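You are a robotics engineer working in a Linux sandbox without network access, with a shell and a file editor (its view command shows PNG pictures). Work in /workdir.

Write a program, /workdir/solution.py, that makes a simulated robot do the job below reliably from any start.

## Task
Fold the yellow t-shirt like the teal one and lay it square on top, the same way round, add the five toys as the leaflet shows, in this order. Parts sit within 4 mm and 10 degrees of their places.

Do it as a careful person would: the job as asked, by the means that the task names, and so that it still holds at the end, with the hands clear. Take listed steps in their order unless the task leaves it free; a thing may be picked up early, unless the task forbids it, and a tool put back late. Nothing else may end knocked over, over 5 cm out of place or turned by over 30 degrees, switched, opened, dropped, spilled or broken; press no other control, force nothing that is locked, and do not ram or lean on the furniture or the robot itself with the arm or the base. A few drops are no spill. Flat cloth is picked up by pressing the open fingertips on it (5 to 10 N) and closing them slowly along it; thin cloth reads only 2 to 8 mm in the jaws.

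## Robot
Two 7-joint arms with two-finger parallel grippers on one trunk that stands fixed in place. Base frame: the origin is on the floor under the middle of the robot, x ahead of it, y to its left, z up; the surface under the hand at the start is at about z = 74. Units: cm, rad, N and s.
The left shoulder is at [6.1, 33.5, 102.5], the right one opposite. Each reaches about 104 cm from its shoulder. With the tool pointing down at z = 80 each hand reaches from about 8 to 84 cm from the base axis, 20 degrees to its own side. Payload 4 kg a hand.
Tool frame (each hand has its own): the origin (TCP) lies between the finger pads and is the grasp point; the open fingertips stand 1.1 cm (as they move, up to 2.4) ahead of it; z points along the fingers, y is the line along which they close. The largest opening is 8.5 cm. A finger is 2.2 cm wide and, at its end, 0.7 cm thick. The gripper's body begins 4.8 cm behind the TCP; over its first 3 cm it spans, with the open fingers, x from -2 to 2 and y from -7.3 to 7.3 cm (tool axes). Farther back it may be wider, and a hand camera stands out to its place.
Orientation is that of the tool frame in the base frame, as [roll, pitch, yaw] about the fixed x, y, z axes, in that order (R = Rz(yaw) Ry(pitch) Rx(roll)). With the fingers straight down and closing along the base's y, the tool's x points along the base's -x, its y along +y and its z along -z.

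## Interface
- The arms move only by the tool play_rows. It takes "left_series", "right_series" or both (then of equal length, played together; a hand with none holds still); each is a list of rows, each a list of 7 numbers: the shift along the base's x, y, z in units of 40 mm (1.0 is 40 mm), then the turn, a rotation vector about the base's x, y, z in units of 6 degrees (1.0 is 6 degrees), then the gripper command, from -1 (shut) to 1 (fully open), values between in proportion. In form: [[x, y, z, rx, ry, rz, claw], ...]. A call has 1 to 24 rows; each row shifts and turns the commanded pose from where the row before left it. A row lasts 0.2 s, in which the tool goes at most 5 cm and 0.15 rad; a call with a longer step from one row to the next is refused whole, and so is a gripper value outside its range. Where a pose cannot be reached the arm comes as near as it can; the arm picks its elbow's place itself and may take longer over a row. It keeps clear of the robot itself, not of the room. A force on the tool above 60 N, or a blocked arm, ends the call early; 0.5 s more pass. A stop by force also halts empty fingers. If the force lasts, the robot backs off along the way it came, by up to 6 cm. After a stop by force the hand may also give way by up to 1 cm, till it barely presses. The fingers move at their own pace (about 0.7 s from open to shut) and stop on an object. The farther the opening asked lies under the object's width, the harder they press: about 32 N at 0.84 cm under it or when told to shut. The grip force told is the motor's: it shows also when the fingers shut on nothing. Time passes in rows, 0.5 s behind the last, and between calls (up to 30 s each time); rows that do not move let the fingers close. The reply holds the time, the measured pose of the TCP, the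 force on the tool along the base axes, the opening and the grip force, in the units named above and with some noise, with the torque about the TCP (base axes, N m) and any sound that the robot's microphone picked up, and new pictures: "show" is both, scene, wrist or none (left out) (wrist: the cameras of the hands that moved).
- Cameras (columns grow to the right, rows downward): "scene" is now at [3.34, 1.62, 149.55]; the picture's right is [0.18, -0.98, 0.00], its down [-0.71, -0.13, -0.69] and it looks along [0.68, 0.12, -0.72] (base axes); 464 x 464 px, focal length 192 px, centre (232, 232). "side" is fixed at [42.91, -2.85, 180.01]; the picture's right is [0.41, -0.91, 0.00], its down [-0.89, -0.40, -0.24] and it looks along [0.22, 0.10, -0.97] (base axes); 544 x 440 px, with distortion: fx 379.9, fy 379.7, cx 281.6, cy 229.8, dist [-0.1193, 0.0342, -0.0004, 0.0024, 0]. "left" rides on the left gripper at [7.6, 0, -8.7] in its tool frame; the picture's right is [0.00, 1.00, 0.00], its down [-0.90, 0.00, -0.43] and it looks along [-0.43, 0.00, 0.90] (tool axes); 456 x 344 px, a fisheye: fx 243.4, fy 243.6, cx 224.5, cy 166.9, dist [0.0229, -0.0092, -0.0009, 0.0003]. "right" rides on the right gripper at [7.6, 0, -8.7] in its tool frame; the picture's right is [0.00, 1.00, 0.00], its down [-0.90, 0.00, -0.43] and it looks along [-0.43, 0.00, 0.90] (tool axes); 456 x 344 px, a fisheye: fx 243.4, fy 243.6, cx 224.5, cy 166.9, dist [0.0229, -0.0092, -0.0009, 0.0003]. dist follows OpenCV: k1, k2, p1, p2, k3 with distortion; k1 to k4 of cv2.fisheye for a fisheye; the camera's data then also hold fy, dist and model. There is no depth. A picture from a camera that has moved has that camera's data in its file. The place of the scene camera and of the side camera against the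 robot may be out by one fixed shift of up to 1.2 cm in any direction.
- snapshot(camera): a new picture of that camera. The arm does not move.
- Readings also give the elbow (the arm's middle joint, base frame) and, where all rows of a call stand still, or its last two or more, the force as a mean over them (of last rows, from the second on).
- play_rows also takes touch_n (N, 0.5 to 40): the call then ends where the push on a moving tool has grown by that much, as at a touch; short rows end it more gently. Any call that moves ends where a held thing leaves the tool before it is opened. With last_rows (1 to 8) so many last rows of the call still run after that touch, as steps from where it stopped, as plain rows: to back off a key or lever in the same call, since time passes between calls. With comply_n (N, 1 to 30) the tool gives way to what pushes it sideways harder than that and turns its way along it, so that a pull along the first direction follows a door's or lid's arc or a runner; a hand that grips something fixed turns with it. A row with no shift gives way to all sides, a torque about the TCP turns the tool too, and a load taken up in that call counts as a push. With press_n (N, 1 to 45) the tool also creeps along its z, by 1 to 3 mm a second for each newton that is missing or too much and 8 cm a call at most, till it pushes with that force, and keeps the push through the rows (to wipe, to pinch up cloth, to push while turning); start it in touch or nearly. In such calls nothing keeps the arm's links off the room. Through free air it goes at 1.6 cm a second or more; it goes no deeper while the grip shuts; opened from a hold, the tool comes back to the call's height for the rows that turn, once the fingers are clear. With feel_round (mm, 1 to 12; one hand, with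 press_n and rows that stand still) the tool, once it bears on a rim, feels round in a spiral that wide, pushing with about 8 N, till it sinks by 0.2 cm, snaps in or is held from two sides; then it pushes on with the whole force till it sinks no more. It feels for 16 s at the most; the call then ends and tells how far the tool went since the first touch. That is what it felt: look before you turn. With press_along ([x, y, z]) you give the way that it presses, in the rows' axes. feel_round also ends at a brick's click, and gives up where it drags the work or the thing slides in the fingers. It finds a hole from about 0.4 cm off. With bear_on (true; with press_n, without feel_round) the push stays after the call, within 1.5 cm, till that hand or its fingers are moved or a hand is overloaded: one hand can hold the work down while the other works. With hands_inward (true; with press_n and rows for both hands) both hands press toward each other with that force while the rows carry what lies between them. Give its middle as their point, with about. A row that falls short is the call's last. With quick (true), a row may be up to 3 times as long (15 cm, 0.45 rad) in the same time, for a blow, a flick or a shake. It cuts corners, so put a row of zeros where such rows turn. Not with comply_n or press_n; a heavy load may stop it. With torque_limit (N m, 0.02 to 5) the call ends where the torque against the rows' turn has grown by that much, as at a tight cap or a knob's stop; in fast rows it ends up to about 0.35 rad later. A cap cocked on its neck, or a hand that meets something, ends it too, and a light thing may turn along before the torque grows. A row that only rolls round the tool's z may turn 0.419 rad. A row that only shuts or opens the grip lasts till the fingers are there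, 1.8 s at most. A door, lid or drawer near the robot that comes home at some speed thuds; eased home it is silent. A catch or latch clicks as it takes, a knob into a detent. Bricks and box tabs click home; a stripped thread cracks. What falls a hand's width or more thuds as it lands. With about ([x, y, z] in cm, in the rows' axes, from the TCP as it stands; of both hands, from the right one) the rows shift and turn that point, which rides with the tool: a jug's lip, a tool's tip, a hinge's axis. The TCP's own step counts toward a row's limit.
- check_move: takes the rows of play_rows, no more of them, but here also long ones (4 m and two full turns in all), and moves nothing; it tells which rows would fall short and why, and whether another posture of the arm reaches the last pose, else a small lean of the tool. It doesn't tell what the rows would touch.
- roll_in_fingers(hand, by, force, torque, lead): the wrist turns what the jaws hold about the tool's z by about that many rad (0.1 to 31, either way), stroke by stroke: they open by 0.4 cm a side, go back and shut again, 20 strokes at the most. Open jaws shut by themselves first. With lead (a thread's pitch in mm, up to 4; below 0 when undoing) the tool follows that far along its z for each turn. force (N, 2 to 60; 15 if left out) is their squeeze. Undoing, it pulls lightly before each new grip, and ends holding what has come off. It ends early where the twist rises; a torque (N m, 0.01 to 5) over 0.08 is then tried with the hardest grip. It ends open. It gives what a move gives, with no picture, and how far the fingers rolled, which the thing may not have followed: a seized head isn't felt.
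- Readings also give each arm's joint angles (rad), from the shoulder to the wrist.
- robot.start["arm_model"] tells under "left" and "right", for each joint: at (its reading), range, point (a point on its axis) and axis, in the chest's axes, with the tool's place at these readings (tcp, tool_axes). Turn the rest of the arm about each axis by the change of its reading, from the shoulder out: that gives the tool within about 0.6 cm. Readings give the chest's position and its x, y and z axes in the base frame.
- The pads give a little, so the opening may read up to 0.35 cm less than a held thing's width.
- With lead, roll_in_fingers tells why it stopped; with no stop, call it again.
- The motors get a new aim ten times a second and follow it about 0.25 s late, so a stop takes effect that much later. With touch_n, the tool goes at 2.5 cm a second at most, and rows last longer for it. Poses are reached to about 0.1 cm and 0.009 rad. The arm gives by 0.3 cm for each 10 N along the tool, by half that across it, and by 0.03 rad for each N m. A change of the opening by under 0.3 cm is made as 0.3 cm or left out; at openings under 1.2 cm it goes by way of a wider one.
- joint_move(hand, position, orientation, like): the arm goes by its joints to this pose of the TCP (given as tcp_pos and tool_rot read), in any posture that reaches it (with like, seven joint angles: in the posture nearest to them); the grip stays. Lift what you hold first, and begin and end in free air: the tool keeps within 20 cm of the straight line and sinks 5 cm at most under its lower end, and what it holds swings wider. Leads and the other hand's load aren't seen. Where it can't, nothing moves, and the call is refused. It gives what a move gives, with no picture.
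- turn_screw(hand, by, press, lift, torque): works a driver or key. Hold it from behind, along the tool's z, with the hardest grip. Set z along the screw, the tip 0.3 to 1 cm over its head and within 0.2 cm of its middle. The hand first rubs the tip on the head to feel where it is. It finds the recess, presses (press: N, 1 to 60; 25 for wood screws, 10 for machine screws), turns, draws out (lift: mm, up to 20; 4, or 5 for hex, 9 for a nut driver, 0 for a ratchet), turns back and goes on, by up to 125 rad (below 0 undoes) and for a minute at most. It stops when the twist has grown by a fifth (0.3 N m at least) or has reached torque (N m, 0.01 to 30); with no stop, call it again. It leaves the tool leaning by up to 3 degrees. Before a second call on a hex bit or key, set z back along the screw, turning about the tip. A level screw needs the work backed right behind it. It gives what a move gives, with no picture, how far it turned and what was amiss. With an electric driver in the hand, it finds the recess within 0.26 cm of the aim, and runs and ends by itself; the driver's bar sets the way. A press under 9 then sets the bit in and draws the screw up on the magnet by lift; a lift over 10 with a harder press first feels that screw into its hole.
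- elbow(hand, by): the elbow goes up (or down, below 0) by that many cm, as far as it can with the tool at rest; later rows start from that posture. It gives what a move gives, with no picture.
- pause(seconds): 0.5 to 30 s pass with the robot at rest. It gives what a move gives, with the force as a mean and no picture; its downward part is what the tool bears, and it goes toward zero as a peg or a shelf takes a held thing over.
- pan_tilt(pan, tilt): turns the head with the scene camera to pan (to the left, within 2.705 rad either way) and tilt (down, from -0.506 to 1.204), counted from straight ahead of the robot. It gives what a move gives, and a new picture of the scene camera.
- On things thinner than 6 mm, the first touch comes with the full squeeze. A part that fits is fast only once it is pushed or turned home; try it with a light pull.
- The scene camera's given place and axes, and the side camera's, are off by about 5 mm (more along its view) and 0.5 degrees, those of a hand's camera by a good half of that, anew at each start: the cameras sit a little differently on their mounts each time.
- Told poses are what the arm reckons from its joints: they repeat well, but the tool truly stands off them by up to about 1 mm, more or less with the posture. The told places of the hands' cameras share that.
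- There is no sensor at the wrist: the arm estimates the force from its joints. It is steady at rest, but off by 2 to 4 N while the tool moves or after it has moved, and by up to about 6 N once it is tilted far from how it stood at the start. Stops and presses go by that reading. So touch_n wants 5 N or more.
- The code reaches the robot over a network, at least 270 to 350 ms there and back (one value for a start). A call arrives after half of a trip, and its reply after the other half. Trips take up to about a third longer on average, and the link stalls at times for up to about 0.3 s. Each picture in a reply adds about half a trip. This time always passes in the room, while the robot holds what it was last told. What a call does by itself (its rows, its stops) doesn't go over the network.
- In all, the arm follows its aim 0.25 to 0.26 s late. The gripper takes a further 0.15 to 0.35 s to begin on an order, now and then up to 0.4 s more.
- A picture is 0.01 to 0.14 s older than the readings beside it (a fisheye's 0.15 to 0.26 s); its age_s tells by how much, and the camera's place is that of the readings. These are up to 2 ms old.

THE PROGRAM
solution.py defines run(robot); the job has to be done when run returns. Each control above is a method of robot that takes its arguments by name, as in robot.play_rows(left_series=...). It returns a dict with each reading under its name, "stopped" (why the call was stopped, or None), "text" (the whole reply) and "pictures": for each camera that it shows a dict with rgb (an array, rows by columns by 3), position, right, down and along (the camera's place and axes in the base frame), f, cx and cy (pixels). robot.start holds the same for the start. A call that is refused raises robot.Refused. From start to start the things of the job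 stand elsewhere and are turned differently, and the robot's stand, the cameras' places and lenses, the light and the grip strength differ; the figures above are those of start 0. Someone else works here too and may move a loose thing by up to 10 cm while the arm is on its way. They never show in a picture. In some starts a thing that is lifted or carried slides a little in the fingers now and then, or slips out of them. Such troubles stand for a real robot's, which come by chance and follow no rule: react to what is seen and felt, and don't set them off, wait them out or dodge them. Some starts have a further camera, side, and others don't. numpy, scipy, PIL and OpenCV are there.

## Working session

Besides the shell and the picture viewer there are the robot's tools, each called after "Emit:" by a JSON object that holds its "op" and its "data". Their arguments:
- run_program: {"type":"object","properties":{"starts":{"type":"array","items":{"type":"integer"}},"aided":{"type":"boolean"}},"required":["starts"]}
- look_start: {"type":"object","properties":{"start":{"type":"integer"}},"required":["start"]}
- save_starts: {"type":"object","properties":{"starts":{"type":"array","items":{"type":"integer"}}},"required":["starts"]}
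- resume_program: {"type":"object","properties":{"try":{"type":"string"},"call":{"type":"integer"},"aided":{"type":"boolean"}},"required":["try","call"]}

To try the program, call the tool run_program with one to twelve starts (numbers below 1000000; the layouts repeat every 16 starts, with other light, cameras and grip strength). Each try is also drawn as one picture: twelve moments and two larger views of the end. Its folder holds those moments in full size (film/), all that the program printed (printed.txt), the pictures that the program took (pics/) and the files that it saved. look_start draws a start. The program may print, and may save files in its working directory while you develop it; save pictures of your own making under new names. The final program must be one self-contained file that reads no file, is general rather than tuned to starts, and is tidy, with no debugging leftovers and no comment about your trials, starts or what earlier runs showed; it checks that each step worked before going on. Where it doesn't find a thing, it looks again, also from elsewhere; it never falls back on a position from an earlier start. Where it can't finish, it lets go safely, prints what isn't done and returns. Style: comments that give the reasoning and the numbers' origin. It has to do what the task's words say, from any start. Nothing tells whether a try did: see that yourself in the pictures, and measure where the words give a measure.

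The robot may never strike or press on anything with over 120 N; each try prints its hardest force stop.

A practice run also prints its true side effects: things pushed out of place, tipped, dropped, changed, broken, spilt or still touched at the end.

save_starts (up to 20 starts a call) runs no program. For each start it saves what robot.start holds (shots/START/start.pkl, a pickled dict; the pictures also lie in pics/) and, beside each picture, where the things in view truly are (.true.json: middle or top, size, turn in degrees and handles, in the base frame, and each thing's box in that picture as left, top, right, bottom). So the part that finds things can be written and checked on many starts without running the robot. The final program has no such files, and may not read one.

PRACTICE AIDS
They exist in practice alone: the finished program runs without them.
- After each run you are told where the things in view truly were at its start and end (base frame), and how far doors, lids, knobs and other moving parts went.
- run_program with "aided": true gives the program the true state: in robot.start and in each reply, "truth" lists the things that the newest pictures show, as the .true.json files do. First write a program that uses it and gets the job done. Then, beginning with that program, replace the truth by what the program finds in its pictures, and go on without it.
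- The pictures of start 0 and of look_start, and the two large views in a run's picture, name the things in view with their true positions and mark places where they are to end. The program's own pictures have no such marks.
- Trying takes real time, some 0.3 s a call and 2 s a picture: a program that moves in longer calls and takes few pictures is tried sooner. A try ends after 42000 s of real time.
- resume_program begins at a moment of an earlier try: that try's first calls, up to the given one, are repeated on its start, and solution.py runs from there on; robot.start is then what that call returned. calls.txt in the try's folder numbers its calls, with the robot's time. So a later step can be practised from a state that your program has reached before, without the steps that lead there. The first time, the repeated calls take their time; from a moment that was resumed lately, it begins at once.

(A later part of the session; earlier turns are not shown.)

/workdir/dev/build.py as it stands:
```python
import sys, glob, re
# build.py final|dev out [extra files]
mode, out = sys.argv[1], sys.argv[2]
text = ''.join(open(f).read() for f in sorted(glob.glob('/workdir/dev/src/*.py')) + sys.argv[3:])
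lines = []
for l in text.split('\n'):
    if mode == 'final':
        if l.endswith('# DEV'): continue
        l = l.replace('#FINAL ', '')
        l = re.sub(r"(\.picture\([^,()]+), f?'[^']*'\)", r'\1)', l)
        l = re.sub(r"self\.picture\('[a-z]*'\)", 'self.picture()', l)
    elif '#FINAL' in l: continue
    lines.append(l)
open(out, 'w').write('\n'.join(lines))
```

```bash
cd /workdir; cat dev/src/a_base.py
```

```text
"""Fold the yellow t-shirt onto the teal one in the gift tray, then seat the five toys in the tray's block.

Lengths are cm and angles degrees, in the base frame. Sizes of things were measured on the things themselves;
where they lie is always taken from pictures.
"""
from collections import namedtuple
from itertools import product

import cv2
import numpy as np
from scipy import ndimage, optimize
from scipy.spatial.transform import Rotation

TABLE = 74.0
UP = np.array([0.0, 0.0, 1.0])
HANDS = ('left', 'right')


class Failed(Exception):
    """A step did not work and cannot be made good."""


# ---------------------------------------------------------------- geometry

def turned(axis, degrees):
    return Rotation.from_euler(axis, degrees, degrees=True).as_matrix()


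def tool(heading, lean):
    """Fingers down, hand camera on the side of the heading, fingertips leaning towards the heading."""
    return turned('z', heading) @ turned('y', -lean) @ np.diag([1.0, -1.0, -1.0])


def unit(vector):
    return vector / (np.linalg.norm(vector, axis=-1, keepdims=True) + 1e-9)


class Frame:
    """Axes on the table top: u along the yaw, v to the left of it, h up."""

    def __init__(self, origin, yaw=0.0):
        self.origin = np.array([origin[0], origin[1], TABLE])
        self.yaw = float(yaw)
        self.axes = turned('z', yaw)

    def __call__(self, u, v, h=0.0):
        return self.origin + np.stack(np.broadcast_arrays(u, v, h), axis=-1) @ self.axes.T

    def local(self, point):
        return (np.asarray(point) - self.origin) @ self.axes


# ---------------------------------------------------------------- cameras

class Picture:
    """A picture with the model of the camera that took it."""

    def __init__(self, data):
        self.rgb = np.float32(data['rgb']) / 255
        self.hsv = cv2.cvtColor(cv2.GaussianBlur(self.rgb, (0, 0), 0.7), cv2.COLOR_RGB2HSV)
        self.axes = np.array([data['right'], data['down'], data['along']], float).T
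        self.position = np.array(data['position'], float)
        self.focal = np.array([data['f'], data.get('fy', data['f'])])
        self.centre = np.array([data['cx'], data['cy']]) - 0.5      # array indices count from a pixel's middle
        self.fisheye = data['dist'] if data.get('model') == 'fisheye' else None

    def bent(self, angle):
        """Distance from the picture's centre, in focal lengths, of a ray at this angle to the optical axis."""
        if self.fisheye is None:
            return np.tan(np.minimum(angle, 1.5))
        return angle * (1 + sum(k * np.minimum(angle, 1.4) ** (2 * i + 2) for i, k in enumerate(self.fisheye)))

    def project(self, points):
        seen = (np.asarray(points) - self.position) @ self.axes
        across = np.linalg.norm(seen[..., :2], axis=-1, keepdims=True) + 1e-9
        return self.centre + self.focal * seen[..., :2] / across * self.bent(np.arctan2(across, seen[..., 2:]))

    def meet(self, pixel, z):
        """Where the ray of a pixel meets the level z."""
        offset = (np.asarray(pixel, float) - self.centre) / self.focal
        angles = np.linspace(0, 1.4, 200)
        angle = np.interp(np.linalg.norm(offset), self.bent(angles), angles)
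        ray = self.axes @ np.append(unit(offset) * np.sin(angle), np.cos(angle))
        return self.position + ray * (z - self.position[2]) / min(ray[2], -0.05)

    def colour(self, name):
        """Per pixel, from 0 to 1: how surely it has this colour."""
        hue, spread, least, most, darkest = COLOURS[name]
        h, s, v = cv2.split(self.hsv)
        if name == 'blue':      # the bottle has the table's hue, but a third more saturation or over
            least *= np.median(np.append(s[self.colour('table') > 0.5], 0.4))
        off = np.abs((h - hue + 180) % 360 - 180)
        ramps = ((spread - off) / 6, (s - least) / 0.1, (most - s) / 0.1, (v - darkest) / 0.08)
        return np.clip(np.min(ramps, axis=0) + 0.5, 0, 1)


# Hue, its spread, least and most saturation, least brightness. Light changes brightness a lot but hue by under
# 10 degrees, so the bounds lie midway between neighbouring colours.
COLOURS = {
    'yellow': (52, 14, 0.30, 2.0, 0.15),
    'orange': (26, 12, 0.55, 2.0, 0.15),
    'red': (358, 12, 0.58, 2.0, 0.20),
    'pink': (326, 21, 0.30, 2.0, 0.08),
    'purple': (264, 22, 0.30, 2.0, 0.12),
    'blue': (213, 16, 1.33, 2.0, 0.15),
    'table': (214, 22, 0.27, 0.68, 0.10),
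    'teal': (180, 17, 0.30, 2.0, 0.15),
    'green': (122, 38, 0.22, 2.0, 0.20),
    'white': (0, 360, -1.0, 0.24, 0.40),
}


def sample(image, pixels):
    """The image between its pixels; 0 outside it."""
    pixels = np.float32(pixels)
    flat = pixels.reshape(-1, pixels.shape[-2], 2)
    values = cv2.remap(image, flat[..., 0], flat[..., 1], cv2.INTER_LINEAR)
    return values.reshape(pixels.shape[:-1] + image.shape[2:])


class Plan:
    """A view from straight above of a level piece of a frame: rows run along u, columns along v."""

    def __init__(self, frame, u_range, v_range, h, cell):
        self.frame, self.cell = frame, cell
        self.u, self.v = np.arange(*u_range, cell), np.arange(*v_range, cell)
        self.points = frame(self.u[:, None], self.v[None, :], h)

    def of(self, picture, image):
        return sample(image, picture.project(self.points))

    def evidence(self, pictures, pro, contra):
        """From +1 (shows a colour of pro) to -1 (one of contra); 0 where hidden by something else or out of view."""
        total = sum(self.of(p, sum(map(p.colour, pro)) - sum(map(p.colour, contra))) for p in pictures)
        return np.clip(total, -1, 1)

    def fit(self, evidence, outline, yaws):
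        """The frame in which an outline covers the most evidence, and the mean evidence under it (1 at best)."""
        size = int(np.linalg.norm(outline, axis=1).max() / self.cell) + 2

        def stencil(yaw):
            corners = outline @ turned('z', yaw)[:2, :2].T / self.cell + size
            mask = np.zeros((2 * size + 1, 2 * size + 1), np.float32)
            return cv2.fillPoly(mask, [np.int32(corners[:, ::-1] * 16)], 1.0, shift=4)

        def best_place(yaw):
            score = cv2.filter2D(evidence, -1, stencil(yaw), borderType=cv2.BORDER_CONSTANT)
            return score.max(), *np.unravel_index(score.argmax(), score.shape), yaw

        inside = np.argwhere(stencil(0) > 0) - size
        smooth = cv2.GaussianBlur(evidence, (0, 0), 1.0)

        def mean_under(pose, image=smooth):
            cells = inside @ turned('z', pose[2])[:2, :2].T + pose[:2]
            return ndimage.map_coordinates(image, cells.T, order=1).mean()

        start = np.array(max(map(best_place, yaws))[1:], float)
        simplex = np.vstack([start, start + np.eye(3)])
        row, column, yaw = pose = optimize.minimize(lambda pose: -mean_under(pose), start, method='Nelder-Mead',
                                                    options={'initial_simplex': simplex, 'xatol': 0.05}).x
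        origin = self.frame(self.u[0] + row * self.cell, self.v[0] + column * self.cell)
        return Frame(origin, self.frame.yaw + yaw), mean_under(pose, evidence)


def mirrored(left_half):
    """A closed outline from the (u, v) corners of its left half."""
    half = np.array(left_half, float)
    return np.vstack([half, half[::-1] * [1, -1]])


def largest_patch(mask):
    labels, count = ndimage.label(mask)
    if count == 0:
        return mask
    return ndimage.binary_fill_holes(labels == 1 + np.bincount(labels.ravel())[1:].argmax())


# ---------------------------------------------------------------- arms

Goal = namedtuple('Goal', 'at turn gap', defaults=(None, None, None))      # place, orientation, opening; None keeps it

OPEN = 8.5
SHOULDERS = {'left': np.array([6.1, 33.5, 102.5]), 'right': np.array([6.1, -33.5, 102.5])}
WRIST = np.array([0, 0, -31.0])         # in the tool frame, from the arm model
WRIST_REACH = 71.0                      # the stretched arm spans 73.5
WRIST_NEAREST = 26.5                    # the elbow's end stop keeps the wrist 24 from the shoulder
POSTURE = {'left': [0.1, 0.5, 0.0, 1.5, 0.0, 0.8, -0.1], 'right': [-0.3, 0.5, -0.7, 1.8, 0.1, 0.5, 0.2]}   # elbows up
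CAMERA = np.array([7.6, 0, -8.7])
CAMERA_AXIS = unit(np.array([-0.43, 0, 0.90]))
TCP = np.zeros(3)
FINGERTIP = np.array([-1.1, 0, 2.4])    # the corner of the shut fingers that a leaning tool holds cloth with


def wrist_distance(hand, at, turn, point=FINGERTIP):
    return np.linalg.norm(at + turn @ (WRIST - point) - SHOULDERS[hand])


def least_lean(hand, at, heading, lean, point=FINGERTIP):
    """Leaning brings the wrist nearer to the shoulder: the least lean, from this one on, that reaches the place."""
    for lean in range(int(lean), 80):
        if wrist_distance(hand, at, tool(heading, lean), point) < WRIST_REACH:
            break
    return lean


class Arms:
    """Moves in straight legs. A leg is a dict of a Goal per hand, which places self.point of that tool."""

    def __init__(self, robot):
        self.robot, self.now = robot, robot.start
        self.point = FINGERTIP
        self.gap = {hand: self.opening(hand) for hand in HANDS}

    def turn(self, hand):
        return Rotation.from_euler('xyz', self.now[hand + '_tool_rot']).as_matrix()

    def at(self, hand):
        return np.array(self.now[hand + '_tcp_pos']) + self.turn(hand) @ self.point

    def opening(self, hand):
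        return self.now[hand + '_opening']

    def rows(self, legs, step, swing):
        """The rows of play_rows for each hand that moves, and where each hand ends."""
        hands = [hand for hand in HANDS if any(hand in leg for leg in legs)]
        here = {hand: Goal(self.at(hand), self.turn(hand), self.gap[hand]) for hand in hands}
        rows = {hand: [] for hand in hands}
        for leg in legs:
            there = {hand: Goal(*(old if new is None else new for old, new in zip(here[hand], leg.get(hand, Goal()))))
                     for hand in hands}
            spin = {hand: Rotation.from_matrix(there[hand].turn @ here[hand].turn.T).as_rotvec() for hand in hands}
            count = int(np.ceil(max(leg.get('rows', 1),
                                    *(np.linalg.norm(there[hand].at - here[hand].at) / step for hand in hands),
                                    *(np.linalg.norm(spin[hand]) / swing for hand in hands))))
            for hand in hands:
                a, b, parts = here[hand], there[hand], np.linspace(0, 1, count + 1)
                tcp = [a.at + (b.at - a.at) * f - Rotation.from_rotvec(spin[hand] * f).apply(a.turn @ self.point)
                       for f in parts]
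                for shift, f in zip(np.diff(tcp, axis=0), parts[1:]):
                    claw = np.clip((a.gap + (b.gap - a.gap) * f) / 4.26 - 1, -1, 1)
                    rows[hand].append([*map(float, shift / 4), *map(float, np.degrees(spin[hand]) / count / 6), float(claw)])
            here = there
        return rows, here

    def can(self, *legs):
        rows, _ = self.rows(legs, step=15, swing=0.6)
        return 'every row is in reach' in self.robot.check_move(**{h + '_series': r for h, r in rows.items()})['text']

    def attempt(self, *legs, step=3.5, **options):
        """Plays the legs, step cm a row at most. True if no call was stopped and the hands arrived."""
        rows, ends = self.rows(legs, step, swing=0.13)
        for first in range(0, max(map(len, rows.values())), 24):
            series = {hand + '_series': rows[hand][first:first + 24] for hand in rows}
            self.now = self.robot.play_rows(**series, show='none', **options)
            joints(self.now, series)  # DEV
            self.gap.update({hand: (series[hand + '_series'][-1][6] + 1) * 4.26 for hand in rows})
            if self.now['stopped']:
                log('  stopped', self.now['stopped'])  # DEV
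                return False
        # A press leaves the commanded pose up to 1 cm under the true one, hence the wide margin.
        return all(np.linalg.norm(self.at(hand) - ends[hand].at) < 1.6
                   and Rotation.from_matrix(self.turn(hand) @ ends[hand].turn.T).magnitude() < 0.1 for hand in rows)

    def move(self, *legs, **options):
        if not self.attempt(*legs, **options):
            log('  short', [l for l in self.now['text'].split('\n') if 'row' in l], [{h: np.round(g.at, 1) for h, g in l.items() if h != 'rows' and g.at is not None} for l in legs])  # DEV
            raise Failed(f"a move fell short ({self.now['stopped'] or 'out of reach'})")

    def swing(self, hand, goal):
        """By the joints, which also brings the arm back into its easy posture; straight if that finds no way."""
        try:
            self.now = self.robot.joint_move(hand=hand, position=(goal.at - goal.turn @ self.point).tolist(), like=POSTURE[hand],
                                             orientation=Rotation.from_matrix(goal.turn).as_euler('xyz').tolist())
            joints(self.now, {hand + '_series': []})  # DEV
        except self.robot.Refused:
            log('  swing refused')  # DEV
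            self.move({hand: goal})

    def viewpoint(self, hand, target, distance, heading=0.0, lean=25):
        """The hand's camera aimed at a target. At a lean of 25 it looks straight down; open fingers hide least."""
        sight = CAMERA + distance * CAMERA_AXIS
        turn = tool(heading, least_lean(hand, target, heading, lean, sight))
        return Goal(target + turn @ (self.point - sight), turn, OPEN)

    def picture(self, camera, tag=''):  # DEV
        reply = self.robot.snapshot(camera=camera)  # DEV
        keep({**reply, 'now': self.now}, camera, tag)  # DEV
        return Picture(reply['pictures'][camera])  # DEV
    #FINAL def picture(self, camera):
    #FINAL     return Picture(self.robot.snapshot(camera=camera)['pictures'][camera])
```

```bash
cd /workdir; cat dev/src/b_seecloth.py dev/src/c_fold.py dev/src/f_run.py
```

```text
# ---------------------------------------------------------------- seeing the shirts

# The flat yellow shirt from the middle of its hem: hem corner, armpit, sleeve's two corners, shoulder, neck.
SHIRT = mirrored([(0, 16.65), (26, 16.65), (24.8, 20.3), (34, 26), (40.5, 14), (43.6, 7), (45, 5.5), (43.7, 4), (43.3, 0)])
NECK = 43.3
# The teal shirt from its middle: fold, shoulder, neck. Its top lies 2.5 over the table.
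PILE = mirrored([(-10.8, 8.2), (-10, 8.9), (8.6, 9.0), (9.7, 7), (10.8, 5.3), (9.9, 3.8), (9.5, 0)])
PILE_TOP = 2.5
PILE_SIZE = np.array([22.9, 18.9])
PACKET_EDGE = 4.5       # the height at which the folded shirt on top of it is widest
TRAY = mirrored([(-14.6, 15.8), (14.6, 15.8)])
TRAY_HEIGHT = 3.6
WORKSPACE = Frame((0, 0)), (25, 115), (-65, 85)


def find_flat_shirt(pictures, near=None):
    """The frame of the flat shirt (origin: middle of the hem, u to the neck) and how much of it is seen to fit."""
    middle = np.array([NECK / 2, 0])
    if near is None:
        plan = Plan(*WORKSPACE, 0.3, 1.0)
    else:
        plan = Plan(near, (-14, 60), (-40, 40), 0.3, 0.4)
    frame, fit = plan.fit(plan.evidence(pictures, ['yellow'], ['table']), SHIRT - middle, range(-32, 33, 4))
    return Frame(frame(*-middle), frame.yaw), fit


def find_pile(pictures, near=None):
    """The frame of the teal shirt (origin: its middle, u to the neck) and how much of it is seen to fit."""
    if near is None:
        plan = Plan(*WORKSPACE, PILE_TOP - 0.5, 1.0)
    else:
        plan = Plan(near, (-26, 26), (-24, 24), PILE_TOP - 0.5, 0.25)
    pile, fit = plan.fit(plan.evidence(pictures, ['teal'], ['pink', 'table']), PILE, range(-32, 33, 4))
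    if near is not None:
        # The soft outline tells the turn to 2 degrees only; where the tray agrees, its straight walls tell it better.
        plan = Plan(pile, (-22, 22), (-26, 20), TRAY_HEIGHT, 0.25)
        tray, _ = plan.fit(plan.evidence(pictures, ['pink', 'white', 'teal'], ['table']), TRAY, range(-4, 5, 2))
        if abs(tray.yaw - pile.yaw) < 4:
            pile = Frame(pile.origin, tray.yaw)
    return pile, fit


class Outline:
    """The outline of the yellow shirt, front up and neck along u, as seen at the height h in a piece of a frame."""

    def __init__(self, picture, frame, u_range, v_range, h):
        plan = Plan(frame, u_range, v_range, h, 0.2)
        mask = largest_patch(plan.of(picture, picture.colour('yellow')) > 0.5)
        self.area = mask.sum() * plan.cell ** 2
        if self.area < 200:         # half of the finished packet
            raise Failed('the yellow shirt is not where it was laid')
        cactus = frame.local(plan.points[mask & (plan.of(picture, picture.colour('green')) > 0.5)])
        self.front_up = len(cactus) * plan.cell ** 2 > 5         # the print covers 10 to 19 square cm
        rows, columns = mask.any(axis=1), mask.any(axis=0)
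        self.u, self.v = plan.u[rows], plan.v[columns]
        self.right = plan.v[mask.argmax(axis=1)][rows]
        self.left = plan.v[::-1][mask[:, ::-1].argmax(axis=1)][rows]
        self.near = plan.u[mask.argmax(axis=0)][columns]
        self.far = plan.u[::-1][mask[::-1].argmax(axis=0)][columns]
        self.neck = self.find_neck()
        # The neck lies 11 beyond the middle of the print. If it seems much nearer, a shoulder has flopped under.
        if self.front_up and self.neck[0] - cactus[:, 0].mean() < 9.3:
            self.neck = cactus.mean(axis=0)[:2] + [11.1, 0]

    def find_neck(self):
        """The middle of the neck: where the far edge has the shape of the collar with its two points."""
        across = np.linspace(-6.6, 6.6, 67)
        collar = np.interp(np.abs(across), SHIRT[8::-1, 1][:5], SHIRT[8::-1, 0][:5]) - NECK

        def match(v):
            rest = np.interp(v + across, self.v, self.far, left=-50, right=-50) - collar
            slope, level = np.polyfit(across, rest, 1)
            return np.std(rest - slope * across) + 0.1 * abs(slope) + 0.05 * (self.far.max() - level), level, v

        return np.array(min(map(match, self.v))[1:])

    def side(self, edge, u_from, u_to):
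        """A straight line v(u) through a stretch of the left or right edge."""
        part = (self.u > u_from) & (self.u < u_to)
        if part.sum() < 10:
            raise Failed('the yellow shirt is crumpled')
        return np.poly1d(np.polyfit(self.u[part], edge[part], 1))


def cloth_points(picture):
    """Points of the table, one per square cm, that lie at least 2 cm inside the yellow shirt."""
    plan = Plan(*WORKSPACE, 0.5, 1.0)
    return plan.points[ndimage.binary_erosion(largest_patch(plan.of(picture, picture.colour('yellow')) > 0.5), iterations=2)]


def has_moved(points, pictures):
    """Does bare table show where the shirt was?"""
    bare = np.zeros(len(points), bool)
    for picture in pictures:
        table, depth = picture.colour('table') > 0.5, picture.hsv[..., 1] * picture.hsv[..., 2]
        # In bluish light the fingers take on the table's hue, but under half its depth of colour.
        table &= depth > 0.6 * np.percentile(np.append(depth[table], 0.2), 75)
        bare |= sample(np.float32(table), picture.project(points)) > 0.5
    log('  bare', int(bare.sum()), 'of', len(points))  # DEV
    return bare.sum() > 12


# ---------------------------------------------------------------- folding

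# The shirt lies on its front but must end front up. Three lifts with both hands do that:
#   flip:  take it by its right side and lay it over to the left; it comes to lie front up on its own left flap;
#   tuck:  take it on the other fold line, let that flap hang and lay the shirt down on it;
#   drape: take the strip by its middle, so that it hangs folded, and lay it on the pile.
# The first two are done on the "bench": a frame on the table left of the tray, with the hem near u = 0.

STRIP = 16.4            # its width; narrower than the pile, as it spreads by up to 3 when doubled
FOLD_LINE = 8.9         # from the neck's middle; the fold comes out 0.7 inside the pinch
TAUT = 42.5             # from hem to neck when the shirt is pulled just straight
ONE_SHEET, TWO_SHEETS, FOUR_SHEETS = 0.12, 0.26, 0.55      # least readings of the jaws; one sheet reads 0.19
TRIES = 4
Grip = namedtuple('Grip', 'goal gap least aside')       # aside: the shift to fresh cloth if it reads under least


def pinch(arms, grips, seen):
    """Pinches the cloth with a Grip per hand. False, with open hands above it, if it had moved or was not caught."""
    def above(h):
        return {hand: Goal(grip.goal.at + h * UP, grip.goal.turn, grip.gap) for hand, grip in grips.items()}

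    def pressed(gaps, rows):
        # Rows that only change the grip wait for the fingers; a trace of a shift keeps them to their 0.2 s.
        # The full 10 N that cloth allows are needed to gather the lower sheets too.
        arms.attempt({**{hand: Goal(arms.at(hand) - 0.06 * UP, None, gap) for hand, gap in gaps.items()}, 'rows': rows},
                     {**{hand: Goal(arms.at(hand) - 0.04 * UP) for hand in gaps}, 'rows': 2},
                     press_n=10, press_along=[0, 0, -1])

    def gather(gaps):
        pressed(gaps, 1)
        pressed(dict.fromkeys(gaps, 0), 8)
        info(arms, 'shut')  # DEV

    def lift(hands):
        # The press has left the commanded pose under the true one, so this comes out short.
        arms.attempt({hand: Goal(arms.at(hand) + 2.5 * UP) for hand in hands}, step=0.7)

    # One hand after the other: where the right arm has to pass under the left one, the left must be there first.
    for hand in HANDS:
        arms.move({hand: above(10)[hand]})
    arms.move(above(4))
    if has_moved(seen, [arms.picture(hand, 'hover') for hand in HANDS]):
        arms.move(above(10))
        return False
    arms.move(above(0.5), step=2)
    wide = {hand: grip.gap for hand, grip in grips.items()}
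    gather(wide)
    # A pinch that missed a sheet would pull the sheets apart. Opening on the table spreads its ridge again.
    thin = {hand: grip.gap for hand, grip in grips.items() if arms.opening(hand) < grip.least}
    if thin:
        pressed(thin, 5)
        lift(thin)
        arms.move(*({hand: Goal(above(h)[hand].at + grips[hand].aside, None, thin[hand] + 0.5) for hand in thin}
                    for h in (2.5, 0.5)), step=2)
        gather(dict.fromkeys(thin))
    caught = min(map(arms.opening, HANDS)) >= ONE_SHEET
    if not caught:
        pressed(wide, 5)
    lift(HANDS)
    if not caught:
        arms.move(above(10), step=2)
    return caught


def let_go(arms, way, gap=3.0):
    """Opens a little and draws the fingers off along the cloth, which spreads the pinched ridge again."""
    ends = {hand: arms.at(hand) for hand in HANDS}
    info(arms, 'laid')  # DEV
    arms.move({**{hand: Goal(gap=gap) for hand in HANDS}, 'rows': 2},
              {**{hand: Goal(ends[hand] + way) for hand in HANDS}, 'rows': 3},
              {hand: Goal(ends[hand] + way + 7 * UP) for hand in HANDS})


def look_at_bench(arms, bench, middle):
    """A picture from the left hand, 42 cm over a point of the bench, with the right hand out of its view."""
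    arms.move({'right': Goal(bench(2, -16, 20), tool(70, 50))})
    arms.move({'left': arms.viewpoint('left', bench(*middle), 42)})
    return arms.picture('left', 'bench')


def left_goal(at, heading, lean=20):
    """The left hand works at the far end of the shirt, where it may have to lean more to reach."""
    return Goal(at, tool(heading, least_lean('left', at, heading, lean)))


def flip(arms, shirt, bench):
    """Lays the flat shirt front up on the bench, with the first flap folded under it."""
    for _ in range(TRIES):
        picture = look_at_bench(arms, bench, bench.local(shirt(21, 0))[:2])
        shirt, fit = find_flat_shirt([picture], shirt)
        log('flat', shirt.origin, shirt.yaw, fit)  # DEV
        if fit < 0.6:
            continue
        # Sleeve and hem corner, each far enough inside for both open fingertips to land on cloth.
        grips = {'left': Grip(left_goal(shirt(33, -22.3), shirt.yaw), 4.0, ONE_SHEET, shirt.axes @ [-1.5, 0.5, 0]),
                 'right': Grip(Goal(shirt(3.3, -15.3), tool(shirt.yaw + 90, 50)), 4.5, TWO_SHEETS, shirt.axes @ [0.3, 0.8, 0])}
        if pinch(arms, grips, cloth_points(picture)):
            break
    else:
        raise Failed('the flat shirt could not be picked up')

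    sleeve, hem = arms.at('left'), arms.at('right')
    # The hands come 0.7 nearer to each other: a taut line between them would leave a ridge across the shirt.
    sleeve_u, hem_u = shirt.local(sleeve)[0] - 0.7, shirt.local(hem)[0]

    def both(hem_vh, sleeve_vh, lean, heading):
        return {'left': left_goal(bench(sleeve_u, *sleeve_vh), bench.yaw, lean),
                'right': Goal(bench(hem_u, *hem_vh), tool(bench.yaw + heading, 55))}

    # Drawn to the right and up, the shirt hangs with just its left flap on the table. The sleeve's pinch is 7
    # farther from the fold than the hem's, so its way is that much higher and longer.
    arms.move({'left': Goal(sleeve + [0, -3, 8]), 'right': Goal(hem + [0, -2, 4])},
              both((-9.8, 22.7), (-9.8, 29.7), 40, 80), step=2.5)
    end = both((20.3, 1.5), (26.8, 5), 20, 75)
    # The left hand rolls over with the sleeve; kept upright, it would leave the sleeve's end curled.
    rolled = turned('x', -40) @ left_goal(end['left'].at + [0, 20, -8], 0, 25).turn
    end['left'] = end['left']._replace(turn=rolled)
    arms.move(both((0.6, 20.7), (0.6, 27.7), 40, 80), both((17.3, 5), (18.3, 11), 30, 75), end, step=2.5)
    let_go(arms, bench.axes @ [0, 2.5, 0.5])


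# (v, h) of the collar hand and of the hem hand from where the second fold is to lie: up and over to the right,
# till the flap hangs clear but the first fold stays down, then back low, so that the flap trails under.
TUCK_WAY = [((-1.5, 9), (-2.5, 6)), ((-6, 17.3), (-9, 12.3)), ((-17.1, 18.3), (-22, 14.8)), ((-19.5, 14.3), (-21.5, 12.3)),
            ((-12, 10.5), (-12.5, 9)), ((-5, 5.5), (-6, 4.5)), ((0, 1.5), (-0.35, 1.5))]
HEM_LEAN = 48       # keeps the right arm low enough to pass under the left one


def tuck_legs(line, length, heading):
    """The way of both hands, this length apart. line: origin at the collar hand's end, u along the fold."""
    legs = []
    for collar, hem in TUCK_WAY:
        span = np.sqrt(length ** 2 - np.sum(np.subtract(collar, hem) ** 2))
        legs.append({'left': left_goal(line(0, *collar), line.yaw),
                     'right': Goal(line(-span, *hem), tool(line.yaw + heading, HEM_LEAN))})
    return legs


def tuck(arms, bench):
    """Folds the second flap under, which leaves a strip with the collar in its middle."""
    for _ in range(TRIES):
        picture = look_at_bench(arms, bench, (19, 10))
        shape = Outline(picture, bench, (-10, 52), (-10, 42), 0.7)
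        neck_u, neck_v = shape.neck
        # The shirt may lie askew, so at the hem the second fold goes by the first one.
        first = shape.side(shape.right, 3, 36)
        fold_v, hem_v = neck_v + FOLD_LINE, first(2) + STRIP
        hem_u = np.interp(hem_v, shape.v, shape.near)
        log('flipped', shape.front_up, shape.neck, hem_u, hem_v - fold_v, shape.side(shape.right, 3, 36)([2, 38]))  # DEV
        if not shape.front_up or not 35 < neck_u - hem_u < 47:
            raise Failed('the shirt did not come to lie front up')
        shoulder_u = neck_u - 2.3       # 1.8 inside the shoulder's edge on the fold line
        collar_u = min(shoulder_u, np.interp(fold_v, shape.v, shape.far) - 1.2)
        collar, hem = bench(collar_u, fold_v), bench(hem_u + 3, hem_v)
        # Pulled taut, the fold comes out straight. It is laid level with the first fold, or the strip would be skew,
        # and 2.5 short of where it was, as the fingers draw it out again when they leave.
        slack = np.clip(TAUT - (neck_u - hem_u), 0, 5)
        slope = (fold_v - hem_v) / (collar_u - hem_u - 3)
        ends = np.interp(first(2) + 2, shape.v, shape.near), np.interp(first(38) + 2, shape.v, shape.far)
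        shift = np.clip(np.mean(ends) - slope * STRIP + TAUT / 2 - 1.8 - shoulder_u, -2.5, 2.5)
        line = Frame(bench(collar_u + shift, fold_v - 2.5), bench.yaw + np.degrees(slope))
        # Jaws that close across the fold line pinch a ridge along it, so the least heading in reach is best.
        for heading in range(15, 76, 10):
            places = {'left': left_goal(collar, bench.yaw), 'right': Goal(hem, tool(bench.yaw + heading, HEM_LEAN))}
            higher = {hand: goal._replace(at=goal.at + 10 * UP) for hand, goal in places.items()}
            legs = tuck_legs(line, np.linalg.norm(collar - hem) + slack, heading)
            if arms.can(higher, places, *legs[1:4], legs[-1]):
                break
        log('heading', heading, 'slack', slack, 'shift', shift)  # DEV
        grips = {'left': Grip(places['left'], 4.0, ONE_SHEET, bench.axes @ [-1.5, 0, 0]),
                 'right': Grip(places['right'], 4.7, TWO_SHEETS, bench.axes @ [2.5, 0, 0])}
        if pinch(arms, grips, cloth_points(picture)):
            break
    else:
        raise Failed('the half-folded shirt could not be picked up')
    legs = tuck_legs(line, np.linalg.norm(arms.at('left') - arms.at('right')) + slack, heading)
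    arms.move(*legs[:3], step=2.5)
    arms.move(*legs[3:], step=2)
    let_go(arms, bench.axes @ [0, 3, 0.5])


def look_at_pile(arms, pile):
    """The exact frame of the teal shirt, by the right hand's camera."""
    for shift in ((0, 0), (-4, 4), (4, -4)):
        arms.swing('right', arms.viewpoint('right', pile(*shift, PILE_TOP), 34, heading=20, lean=28))
        arms.move({'right': Goal(gap=OPEN), 'rows': 2})
        found, fit = find_pile([arms.picture('right', 'pile')], pile)
        log('pile', found.origin, found.yaw, fit); truth('folded teal t-shirt')  # DEV
        if fit > 0.55:
            return found
    raise Failed('the teal shirt is not to be seen')


INWARD = {'left': -90, 'right': 90}     # headings with which the hands face each other across the strip
STRIP_LEAN = 42                         # keeps the two hands' bodies and cameras apart


def drape(arms, bench, pile):
    """Lays the strip doubled on the pile, collar on top, and returns where the pile then was."""
    for _ in range(TRIES):
        picture = look_at_bench(arms, bench, (19, 7))
        shape = Outline(picture, bench, (-10, 52), (-12, 36), 0.9)
        neck_u = shape.neck[0]
        left, right = (shape.side(edge, neck_u - 33, neck_u - 5) for edge in (shape.left, shape.right))
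        middle, fold_u = (left + right) / 2, neck_u - TAUT / 2
        strip = Frame(bench(fold_u, middle(fold_u)), bench.yaw + np.degrees(np.arctan(middle[1])))
        log('strip', shape.front_up, shape.neck, 'off', shape.neck[1] - middle(neck_u), 'yaw', strip.yaw, 'width', np.interp(neck_u - np.array([39, 33, 27, 22, 16, 10, 4]), shape.u, shape.left - shape.right))  # DEV
        pile = look_at_pile(arms, pile)
        # A good quarter of the width inside each edge the strip hangs square, and the pinch still takes the flap under it.
        half = (left - right)(fold_u) / 2
        grips = {}
        for hand, v in (('left', half - 5.3), ('right', 4.7 - half)):
            heading = strip.yaw + INWARD[hand]
            goal = Goal(strip(0, v), tool(heading, least_lean(hand, strip(0, v), heading, STRIP_LEAN)))
            grips[hand] = Grip(goal, 5.5, FOUR_SHEETS, strip.axes @ [0, -np.sign(INWARD[hand]), 0])
        if pinch(arms, grips, cloth_points(picture)):
            break
    else:
        raise Failed('the folded strip could not be picked up by all its layers')
    # Drawn 1.2 apart, the cloth between the hands hangs without pleats.
    across = {hand: strip.local(arms.at(hand))[1] - 0.6 * np.sign(INWARD[hand]) for hand in HANDS}

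    def both(frame, u, h, pitch):
        turn = frame.axes @ turned('y', -pitch)
        return {hand: Goal(frame(u, across[hand], h), turn @ tool(INWARD[hand], STRIP_LEAN)) for hand in HANDS}

    # At 28 the hanging ends, 22 long, pass over the tray's wall. They land on the pile's far edge, and the hands
    # then go down on an arc round that edge to the near one.
    place = Frame(pile(0, 0.2), pile.yaw)       # the strip trails a little to the right as it comes down
    arms.move(both(strip, 0, 28, 45), step=2.5)
    arms.move(both(place, 12, 28, 45), step=2.5)
    # Pitched fingers lay the fold down level, but near the robot the elbow cannot bend enough for that.
    for pitch in range(40, -20, -5):
        if all(wrist_distance(hand, goal.at, goal.turn) > WRIST_NEAREST for hand, goal in both(place, -13, 7, pitch).items()):
            break
    arms.move(both(place, 11, 24, 45), both(place, -2.8, 9, pitch), both(place, -9, 4.6, pitch), step=2)
    let_go(arms, pile.axes @ [-3.5, 0, 2.4], gap=3.5)
    return pile


def check_packet(arms, pile):
    """Measures the folded shirt against the teal one and returns in what it is not neat. Leaves the left hand parked."""
    arms.move({'left': Goal(pile(-5, 36, 25), tool(-45, 30), OPEN), 'right': arms.viewpoint('right', pile(0, 0, 5), 30, lean=28)})
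    shape = Outline(arms.picture('right', 'end'), pile, (-20, 20), (-18, 18), PACKET_EDGE)
    truth('yellow t-shirt', 'end')  # DEV
    sides = shape.far, shape.left, -shape.near, -shape.right
    beyond = np.array([side.max() for side in sides]) - np.tile(PILE_SIZE / 2, 2)
    measures = {'an edge is off by': (np.abs(beyond).max(), 2.5),
                'its size is off by': (np.abs(beyond[:2] + beyond[2:]).max(), 2.5),
                'its collar is off the middle by': (abs(shape.neck[1]), 2.5),
                'a part sticks out by': (max(side.max() - np.percentile(side, 70) for side in sides), 1.5)}
    log('packet', shape.front_up, beyond, {k: round(float(v[0]), 2) for k, v in measures.items()})  # DEV
    if not shape.front_up or beyond.max() > 4:        # that far out it would lie on the block or the tray's wall
        raise Failed('it came down in disorder')
    return [f'{what} {value:.1f} cm' for what, (value, limit) in measures.items() if value > limit]


def locate(arms):
    """Where the shirt and the pile roughly are; brings both arms into the postures that they work in."""
    pictures = [Picture(arms.robot.start['pictures'][camera]) for camera in ('scene', *HANDS)]
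    # Both wrists start near the end of their last joint's range, turned the other way round.
    arms.swing('left', Goal(np.array([60, 32, 103.0]), tool(0, 25)))
    arms.swing('right', Goal(np.array([48, -12, 102.0]), tool(20, 30)))
    # If the first pictures do not show both, the hands look at the table from further places.
    for left, right in (((70, 38), (58, -8)), ((55, 50), (55, -28)), ((80, 25), (62, 5)), (None, None)):
        (shirt, shirt_fit), (pile, pile_fit) = find_flat_shirt(pictures), find_pile(pictures)
        log('locate', shirt.origin, shirt.yaw, shirt_fit, pile.origin, pile.yaw, pile_fit)  # DEV
        if shirt_fit > 0.7 and pile_fit > 0.45:
            return shirt, pile
        if left is None:
            raise Failed('the two shirts are not to be seen')
        arms.move({hand: arms.viewpoint(hand, np.array([*at, TABLE]), 45) for hand, at in zip(HANDS, (left, right))})
        pictures = [arms.picture(camera, 'search') for camera in ('scene', *HANDS)]


def fold(arms):
    """Folds the yellow shirt onto the pile and returns the pile's frame."""
    shirt, pile = locate(arms)
    pile = look_at_pile(arms, pile)
    # The bench lies 9 clear of the tray, and no nearer to the robot than the right elbow can bend for at the hem.
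    bench = Frame((max(pile.origin[0] - 17, 46.5), pile.origin[1] + 21.5))
    log('bench', bench.origin)  # DEV
    flip(arms, shirt, bench)
    tuck(arms, bench)
    return drape(arms, bench, pile)


# ---------------------------------------------------------------- the job

def retire(arms):
    """Sets down by touch whatever the hands still hold, opens them and lifts them clear."""
    holding = [hand for hand in HANDS if arms.opening(hand) > arms.gap[hand] + 0.1]
    if holding:
        arms.attempt({hand: at_height(Goal(arms.at(hand)), TABLE + 2) for hand in holding}, step=0.5, touch_n=6)
    arms.attempt({**{hand: Goal(gap=min(arms.opening(hand) + 2, OPEN)) for hand in HANDS}, 'rows': 4},
                 {hand: over(Goal(arms.at(hand)), ABOVE + 5) for hand in HANDS}, step=2)


def run(robot):
    arms = Arms(robot)
    undone = 'the yellow shirt is not folded onto the teal one, and no toy is in'
    try:
        pile = fold(arms)
        flaws = check_packet(arms, pile)
        if flaws:
            print(f"Not done: the yellow shirt lies on the teal one, but not neatly ({'; '.join(flaws)}).")
        else:
            print('The yellow shirt lies folded on the teal one.')
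        undone = 'not all the toys are in'
        Packer(arms, pile).run()
        print('The five toys are in their holes.')
        info(arms, 'DONE')  # DEV
    except (Failed, robot.Refused) as reason:
        print(f'Not done: {undone} ({reason}).')
        info(arms, 'failed'); arms.picture('scene', 'failed')  # DEV
        retire(arms)
```

```bash
cd /workdir; cat dev/src/d_seetoys.py; cat dev/src/z_dev.py; cat dev/x_20.py; cat dev/mk20.py
```

```text
# ---------------------------------------------------------------- seeing the toys and their holes

Pose = namedtuple('Pose', 'foot axis')      # the middle of a toy's foot, and the direction from there to its top
CAP = 1.4
CIRCLE = np.array([[np.cos(a), np.sin(a), 0] for a in np.radians(np.arange(0, 360, 10))])


class Toy(namedtuple('Toy', 'name width top_width height body cap hole')):
    """A round toy: its sizes, the colours of its body and its cap, and where along the block its hole is."""

    def middle(self, pose):
        return pose.foot + pose.axis * self.height / 2

    def rings(self, pose, heights):
        """Circles round the toy at these heights over its foot."""
        radii = np.interp(heights, [0, self.height], [self.width, self.top_width]) / 2
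        circle = CIRCLE @ upright_to(pose.axis).T
        return np.array([pose.foot + h * pose.axis + r * circle for h, r in zip(heights, radii)])

    def distance(self, pose, points):
        """From its surface; under 0 inside it."""
        along = (points - self.middle(pose)) @ pose.axis
        across = np.linalg.norm(points - self.middle(pose) - along[..., None] * pose.axis, axis=-1)
        return np.maximum(across - self.width / 2, np.abs(along) - self.height / 2)


# In the leaflet's order. Its view from above has them in a row along the block, and each hole fits only its toy.
TOYS = [Toy('bubble bottle', 3.2, 3.2, 9.2, 'blue', 'white', -11.2),
        Toy('kaleidoscope', 2.9, 2.9, 10.5, 'purple', 'yellow', -5.6),
        Toy('dough tub', 4.0, 4.0, 6.6, 'yellow', 'red', 0.0),
        Toy('chalk', 2.5, 2.2, 9.0, 'green', 'green', 5.6),
        Toy('bead tube', 3.5, 3.5, 7.8, 'orange', 'white', 11.2)]
# The block's frame has its origin under the middle hole.
BLOCK = mirrored([(-14.1, 2.9), (14.1, 2.9)])
BLOCK_TOP, HOLE_FLOOR, HOLE_PLAY = 2.9, 0.4, 0.1
BLOCK_FROM_PILE = (0.1, -15.4)
SHIRTS_TOP = 6.4


def upright_to(axis):
    """An orientation whose z is the axis and whose y is level."""
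    return turned('z', np.degrees(np.arctan2(axis[1], axis[0]))) @ turned('y', np.degrees(np.arccos(np.clip(axis[2], -1, 1))))


def maximise(score, steps):
    """The best sum of multiples of the steps, by a simplex search from zero."""
    simplex = np.vstack([np.zeros(len(steps)), np.eye(len(steps))]) - 0.25
    result = optimize.minimize(lambda x: -score(x @ steps), simplex[0], method='Nelder-Mead',
                               options={'initial_simplex': simplex, 'xatol': 0.03, 'fatol': np.inf})
    return result.x @ steps


def find_block(picture, near):
    """The block's frame by its white top, good to a few mm."""
    plan = Plan(near, (-27, 27), (-15, 15), BLOCK_TOP, 0.25)
    return plan.fit(plan.evidence([picture], ['white'], ['pink', 'table']), BLOCK, range(-15, 16, 3))[0]


def fit_holes(picture, block, toys, free):
    """The block's frame by the rims of these toys' holes, and their contrast (0.4 to 0.8 where they fit).

    free tells how many of u, v, yaw and height are fitted.
    """
    grey = picture.rgb.mean(axis=2)
    top = np.median(sample(grey, picture.project([block(toy.hole, 0, BLOCK_TOP) + CIRCLE * 2.5 for toy in toys])))
    # Squared, the step from the white top to a hole's grey wall outweighs that from the wall to its dark floor.
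    white = np.float32(np.minimum(grey / (top + 0.01), 1.2)) ** 2

    def placed(change):
        frame = Frame(block(*change[:2]), block.yaw + change[2])
        frame.origin[2] += change[3]
        return frame

    def contrast(change, image):
        rims = picture.project([placed(change)(toy.hole, 0, BLOCK_TOP) + CIRCLE * (toy.width / 2 + HOLE_PLAY) for toy in toys])
        outward = unit(rims - rims.mean(axis=1, keepdims=True))
        return np.mean(sample(image, rims + outward) - sample(image, rims - outward))

    change = np.zeros(4)
    for blur in (4, 2, 0.5):
        image = cv2.GaussianBlur(white, (0, 0), blur)
        change += maximise(lambda more: contrast(change + more, image), np.diag([0.2, 0.2, 1.0, 0.4])[:free])
    return placed(change), contrast(change, white)


def camera_error(pictures, blocks):
    """A hand camera's error of place turns with the hand and the block does not: views from three sides part the two."""
    unknowns = np.vstack([np.hstack([picture.axes, np.eye(3)[:, :2]]) for picture in pictures])
    seen = np.concatenate([block.origin - TABLE * UP for block in blocks])
    return np.linalg.lstsq(unknowns, seen, rcond=None)[0][:3]


class Sighting:
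    """What some pictures say about the pose of one toy, by the colours inside and around its outline."""

    def __init__(self, toy, pictures):
        self.toy, self.views = toy, []
        for picture in pictures:
            body, cap = picture.colour(toy.body), picture.colour(toy.cap)
            # Black is print, or a finger that hides what is behind it: it counts neither way.
            lit = np.max([np.clip((picture.hsv[..., 2] - 0.2) / 0.08, 0, 1), body, cap], axis=0)
            self.views.append((picture, body, cap, lit))

    def tally(self, pose):
        """For the body, the cap and a margin round both: the pixels of the toy's colour there, and all that count."""
        rings = self.toy.rings(pose, [0, self.toy.height - CAP, self.toy.height])
        total = np.zeros((3, 2))
        for picture, body, cap, lit in self.views:
            pixels = picture.project(rings)
            low = np.clip(np.int32(pixels.min(axis=(0, 1))) - 5, 0, None)
            high = np.clip(np.int32(pixels.max(axis=(0, 1))) + 6, 0, lit.shape[::-1])
            if (high > low).all():
                window = np.s_[low[1]:high[1], low[0]:high[0]]
                lower, upper = (hull_mask(part - low, lit[window].shape) for part in (pixels[:2], pixels[1:]))
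                whole = np.maximum(lower, upper)
                # Whichever of the two is on the camera's side hides the other.
                top = upper if (picture.position - rings[1, 0]) @ pose.axis > 0 else whole - lower
                parts = (whole - top, body), (top, cap), (cv2.dilate(whole, np.ones((9, 9))) - whole, body)
                total += [[np.vdot(part, colour[window]), np.vdot(part, lit[window])] for part, colour in parts]
        return total.T

    def cover(self, pose):
        """Pixels of the right colour inside the outline, less those of a wrong one."""
        right, counted = self.tally(pose)
        return np.sum(2 * right[:2] - counted[:2])

    def likeness(self, pose):
        """From 0.45 (a white cap in shade) to 0.9 where the toy is; near 0 where only one of its two colours shows."""
        right, counted = self.tally(pose)
        body, cap, margin = right / (counted + 30)
        return np.sqrt(body * cap) - margin

    def fit(self, pose, shifts, turns=()):
        """The best pose near this one, free to shift along and to turn about the given axes."""
        def nudged(change):
            axis = Rotation.from_rotvec(change[3:]).apply(pose.axis)
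            return Pose(self.toy.middle(pose) + change[:3] - axis * self.toy.height / 2, axis)

        steps = [[*(0.7 * shift), 0, 0, 0] for shift in shifts] + [[0, 0, 0, *(0.15 * turn)] for turn in turns]
        return nudged(maximise(lambda change: self.cover(nudged(change)), np.array(steps)))

    def fit_freely(self, pose):
        """The best pose near this one. What stands or lies on the table is then fitted as such, which is more exact."""
        pose = self.fit(pose, np.eye(3), upright_to(pose.axis).T[:2])
        middle = self.toy.middle(pose)
        if pose.axis[2] > 0.96 and pose.foot[2] < TABLE + 1.5:
            return self.fit(Pose(np.append(middle[:2], TABLE), UP), np.eye(3)[:2])
        if abs(pose.axis[2]) < 0.2 and middle[2] < TABLE + self.toy.width / 2 + 1:
            axis = unit(pose.axis * [1, 1, 0])
            foot = np.append(middle[:2], TABLE + self.toy.width / 2) - axis * self.toy.height / 2
            return self.fit(Pose(foot, axis), np.eye(3)[:2], [UP])
        return pose

    def search(self, block):
        """Tries the toy standing and lying, on table, block and shirts, at each small patch of one of its colours."""
        def possible(pose):
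            lowest = self.toy.rings(pose, [0, self.toy.height])[..., 2].min() - TABLE
            # Farther off lie things of the next table that have the same colours.
            return -1 < lowest < 8 and np.abs(block.local(pose.foot)).max() < 40

        guesses = []
        for picture, body, cap, _ in self.views:
            for colour, along in ((body, (self.toy.height - CAP) / 2), (cap, self.toy.height - CAP / 2)):
                _, _, stats, centres = cv2.connectedComponentsWithStats(np.uint8(colour > 0.5))
                sizes = stats[:, cv2.CC_STAT_AREA]
                for pixel, level in product(centres[(sizes > 40) & (sizes < 3000)], TABLE + np.array([0, BLOCK_TOP, SHIRTS_TOP])):
                    guesses.append(Pose(picture.meet(pixel, level + along) - along * UP, UP))
                    lying = picture.meet(pixel, level + self.toy.width / 2)
                    guesses += [Pose(lying - along * axis, axis) for axis in CIRCLE[::3]]
        poses = map(self.fit_freely, sorted(filter(possible, guesses), key=self.likeness)[-6:])
        return max((pose for pose in poses if possible(pose) and self.likeness(pose) > 0.35), key=self.likeness, default=None)


def is_seated(toy, block, pictures):
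    """Do body and cap both show where the part of a seated toy over the block must be?"""
    stub = toy._replace(height=toy.height + HOLE_FLOOR - BLOCK_TOP)
    right, counted = Sighting(stub, pictures).tally(Pose(block(toy.hole, 0, BLOCK_TOP), UP))
    body, cap, _ = right / (counted + 30)
    if cap > 0.45 or body > 0.1: log('  seated', toy.name, right / (counted + 30))  # DEV
    return body > 0.15 and cap > 0.5        # print and glare take up to two thirds of the little that shows of the body


def hull_mask(pixels, shape):
    hull = cv2.convexHull(np.int32(pixels.reshape(-1, 2) * 16))
    return np.float32(cv2.fillConvexPoly(np.zeros(shape, np.uint8), hull, 255, cv2.LINE_AA, shift=4)) / 255
import pickle, time  # DEV
_T0 = time.time(); _N = [0]; TRUTH = {}  # DEV
def log(*a):  # DEV
    with open('log.txt', 'a') as f: print(*[np.round(x, 2) if isinstance(x, (float, np.ndarray, np.floating)) else x for x in a], file=f)  # DEV
def keep(reply, camera, tag):  # DEV
    _N[0] += 1; TRUTH.update({t['name']: t for t in reply.get('truth') or []})  # DEV
    pickle.dump({'pic': reply['pictures'][camera], 'truth': reply.get('truth'), 'reply': {k: ({a: b for a, b in v.items() if a not in ('pictures', 'truth')} if k == 'now' else v) for k, v in reply.items() if k != 'pictures'}}, open(f's{_N[0]:03d}_{tag}_{camera}.pkl', 'wb'))  # DEV
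def info(arms, tag):  # DEV
    L = arms.now; log(tag, f"t={L['t']} real={time.time() - _T0:.0f}", *[x for h in HANDS for x in (h[0], np.round(arms.at(h), 1), L[h + '_opening'], L[h + '_grip_force'])])  # DEV
def truth(name, tag=''):  # DEV
    if name in TRUTH: log('   TRUTH', tag, name, {k: v for k, v in TRUTH[name].items() if k not in ('name', 'box', 'corners', 'size')})  # DEV
def joints(L, series):  # DEV
    with open('joints.txt', 'a') as f: print(L['t'], len(list(series.values())[0]), *[x for h in HANDS if h + '_series' in series for x in (h[0], np.round(L[h + '_tcp_pos'], 1).tolist(), np.round(L[h + '_joint angles'], 2).tolist(), np.round(L[h + '_elbow']).tolist(), L[h + '_ft_force'])], L['stopped'] or '', file=f)  # DEV
def sabotage(*a): return False  # DEV
X = dict(f1=0, f2=0)
FOLDS = {0: (0, 0), 1: (-1.5, 0), 2: (0, -1), 3: (-1.5, -1), 5: (-1.5, 0), 6: (0, -1), 7: (-1.5, -1), 9: (0, 0), 11: (-1.5, 0), 13: (0, -1), 14: (0, 0), 15: (-1.5, -1)}
W = 'wall'
PLAN = {0: {'bead tube': (9, -7, 0), 'bubble bottle': (-8, W, 0)}, 1: {'kaleidoscope': (8, W, 180), 'bead tube': (-3, W, 0)}, 2: {'chalk': (4, W, 180), 'bead tube': (10, -14, 0)},
        3: {'dough tub': (-4, W, 0), 'chalk': (10, -9, 10)}, 5: {'bead tube': (9, W, 180), 'chalk': (-4, -9, 90)}, 6: {'chalk': (-6, W, 0), 'bead tube': (11, -8, -25)},
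        7: {'dough tub': (6, W, 180), 'bead tube': (0, -8, 70)}, 9: {'chalk': (9, -10, 0), 'bead tube': (-6, -7, 180)}, 11: {'dough tub': (9, -8, 0), 'bead tube': (8, -13, -20)},
        13: {'chalk': (0, W, 0), 'bead tube': (-8, -9, 180)}, 14: {'dough tub': (-9, -7, 180), 'bead tube': (6, W, 0)}, 15: {'chalk': (6, W, 0), 'bead tube': (10, -8, 45)}}
TODO = {}
def sabotage(self, toy, held, hole):
    kind = TODO.pop(toy.name, None); arms = self.arms
    if kind is None: return False
    u, v, yaw = kind
    if v == W: v = -3.6 - toy.width / 2 - 0.35
    axis = np.array([np.cos(np.radians(yaw)), np.sin(np.radians(yaw)), 0])
    for du, dv in sorted(product(range(-8, 9, 2), (0, -3, -6) if kind[1] != W else (0,)), key=lambda d: np.hypot(*d)):
        foot = self.block(u + du, v + dv); line = foot + np.linspace(-4, toy.height + 3, 8)[:, None] * axis + 2 * UP
        if abs(u + du) < 13 and min([9] + [o.distance(p, line).min() for o, p in self.poses.items() if o != toy and p is not None and o in self.loose]) > 3: break
    else: log('  no place'); return False
    log('  SABOTAGE', toy.name, kind, du, dv)
    goal = self.upright_at(held, foot + UP, 0)
    if not self.go(over(self.here(), 22), over(goal, 22)): return True
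    self.lower(goal.at[2] - 1.3); self.set_gap(toy.width + 1.4); self.go(over(self.here()))
    start = Goal(foot - 4.5 * axis + (toy.height + 1.2) * UP - [0.6, 0, 0], tool(0, 15), 0.1)
    self.go(over(start)); self.go(start); self.go(start._replace(at=start.at + 8 * axis), step=1.5); self.go(over(self.here())); arms.robot.pause(seconds=2)
    return True
def run(robot):
    arms = Arms(robot); k = layout(robot); TODO.update(PLAN.get(k, {})); X['f1'], X['f2'] = FOLDS[k]; log(k, X)
    try:
        pile = fold(arms)
        print(X, check_packet(arms, pile))
        Packer(arms, pile).run()
        print('DONE'); info(arms, 'DONE')
    except (Failed, robot.Refused) as e:
        print('FAILED', e); info(arms, 'failed'); arms.picture('scene', 'failed')
import os
os.system('python3 /workdir/dev/build.py dev /workdir/solution.py /workdir/dev/x_ids.py /workdir/dev/x_20.py')
s=open('/workdir/solution.py').read()
def sub(a,b):
    global s; assert s.count(a)==1,a; s=s.replace(a,b)
sub("    end = both((20.3, 1.5), (26.8, 5), 20, 75)\n","    top = both((0.6, 20.7), (0.6, 27.7), 40, 80); sleeve_u += X['f1']; hem_u += X['f1']\n    end = both((20.3, 1.5), (26.8, 5), 20, 75)\n")
sub("arms.move(both((0.6, 20.7), (0.6, 27.7), 40, 80), both(","arms.move(top, both(")
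sub("TAUT / 2 - 1.8 - shoulder_u","TAUT / 2 - 1.8 + X['f2'] - shoulder_u")
open('/workdir/solution.py','w').write(s)
```

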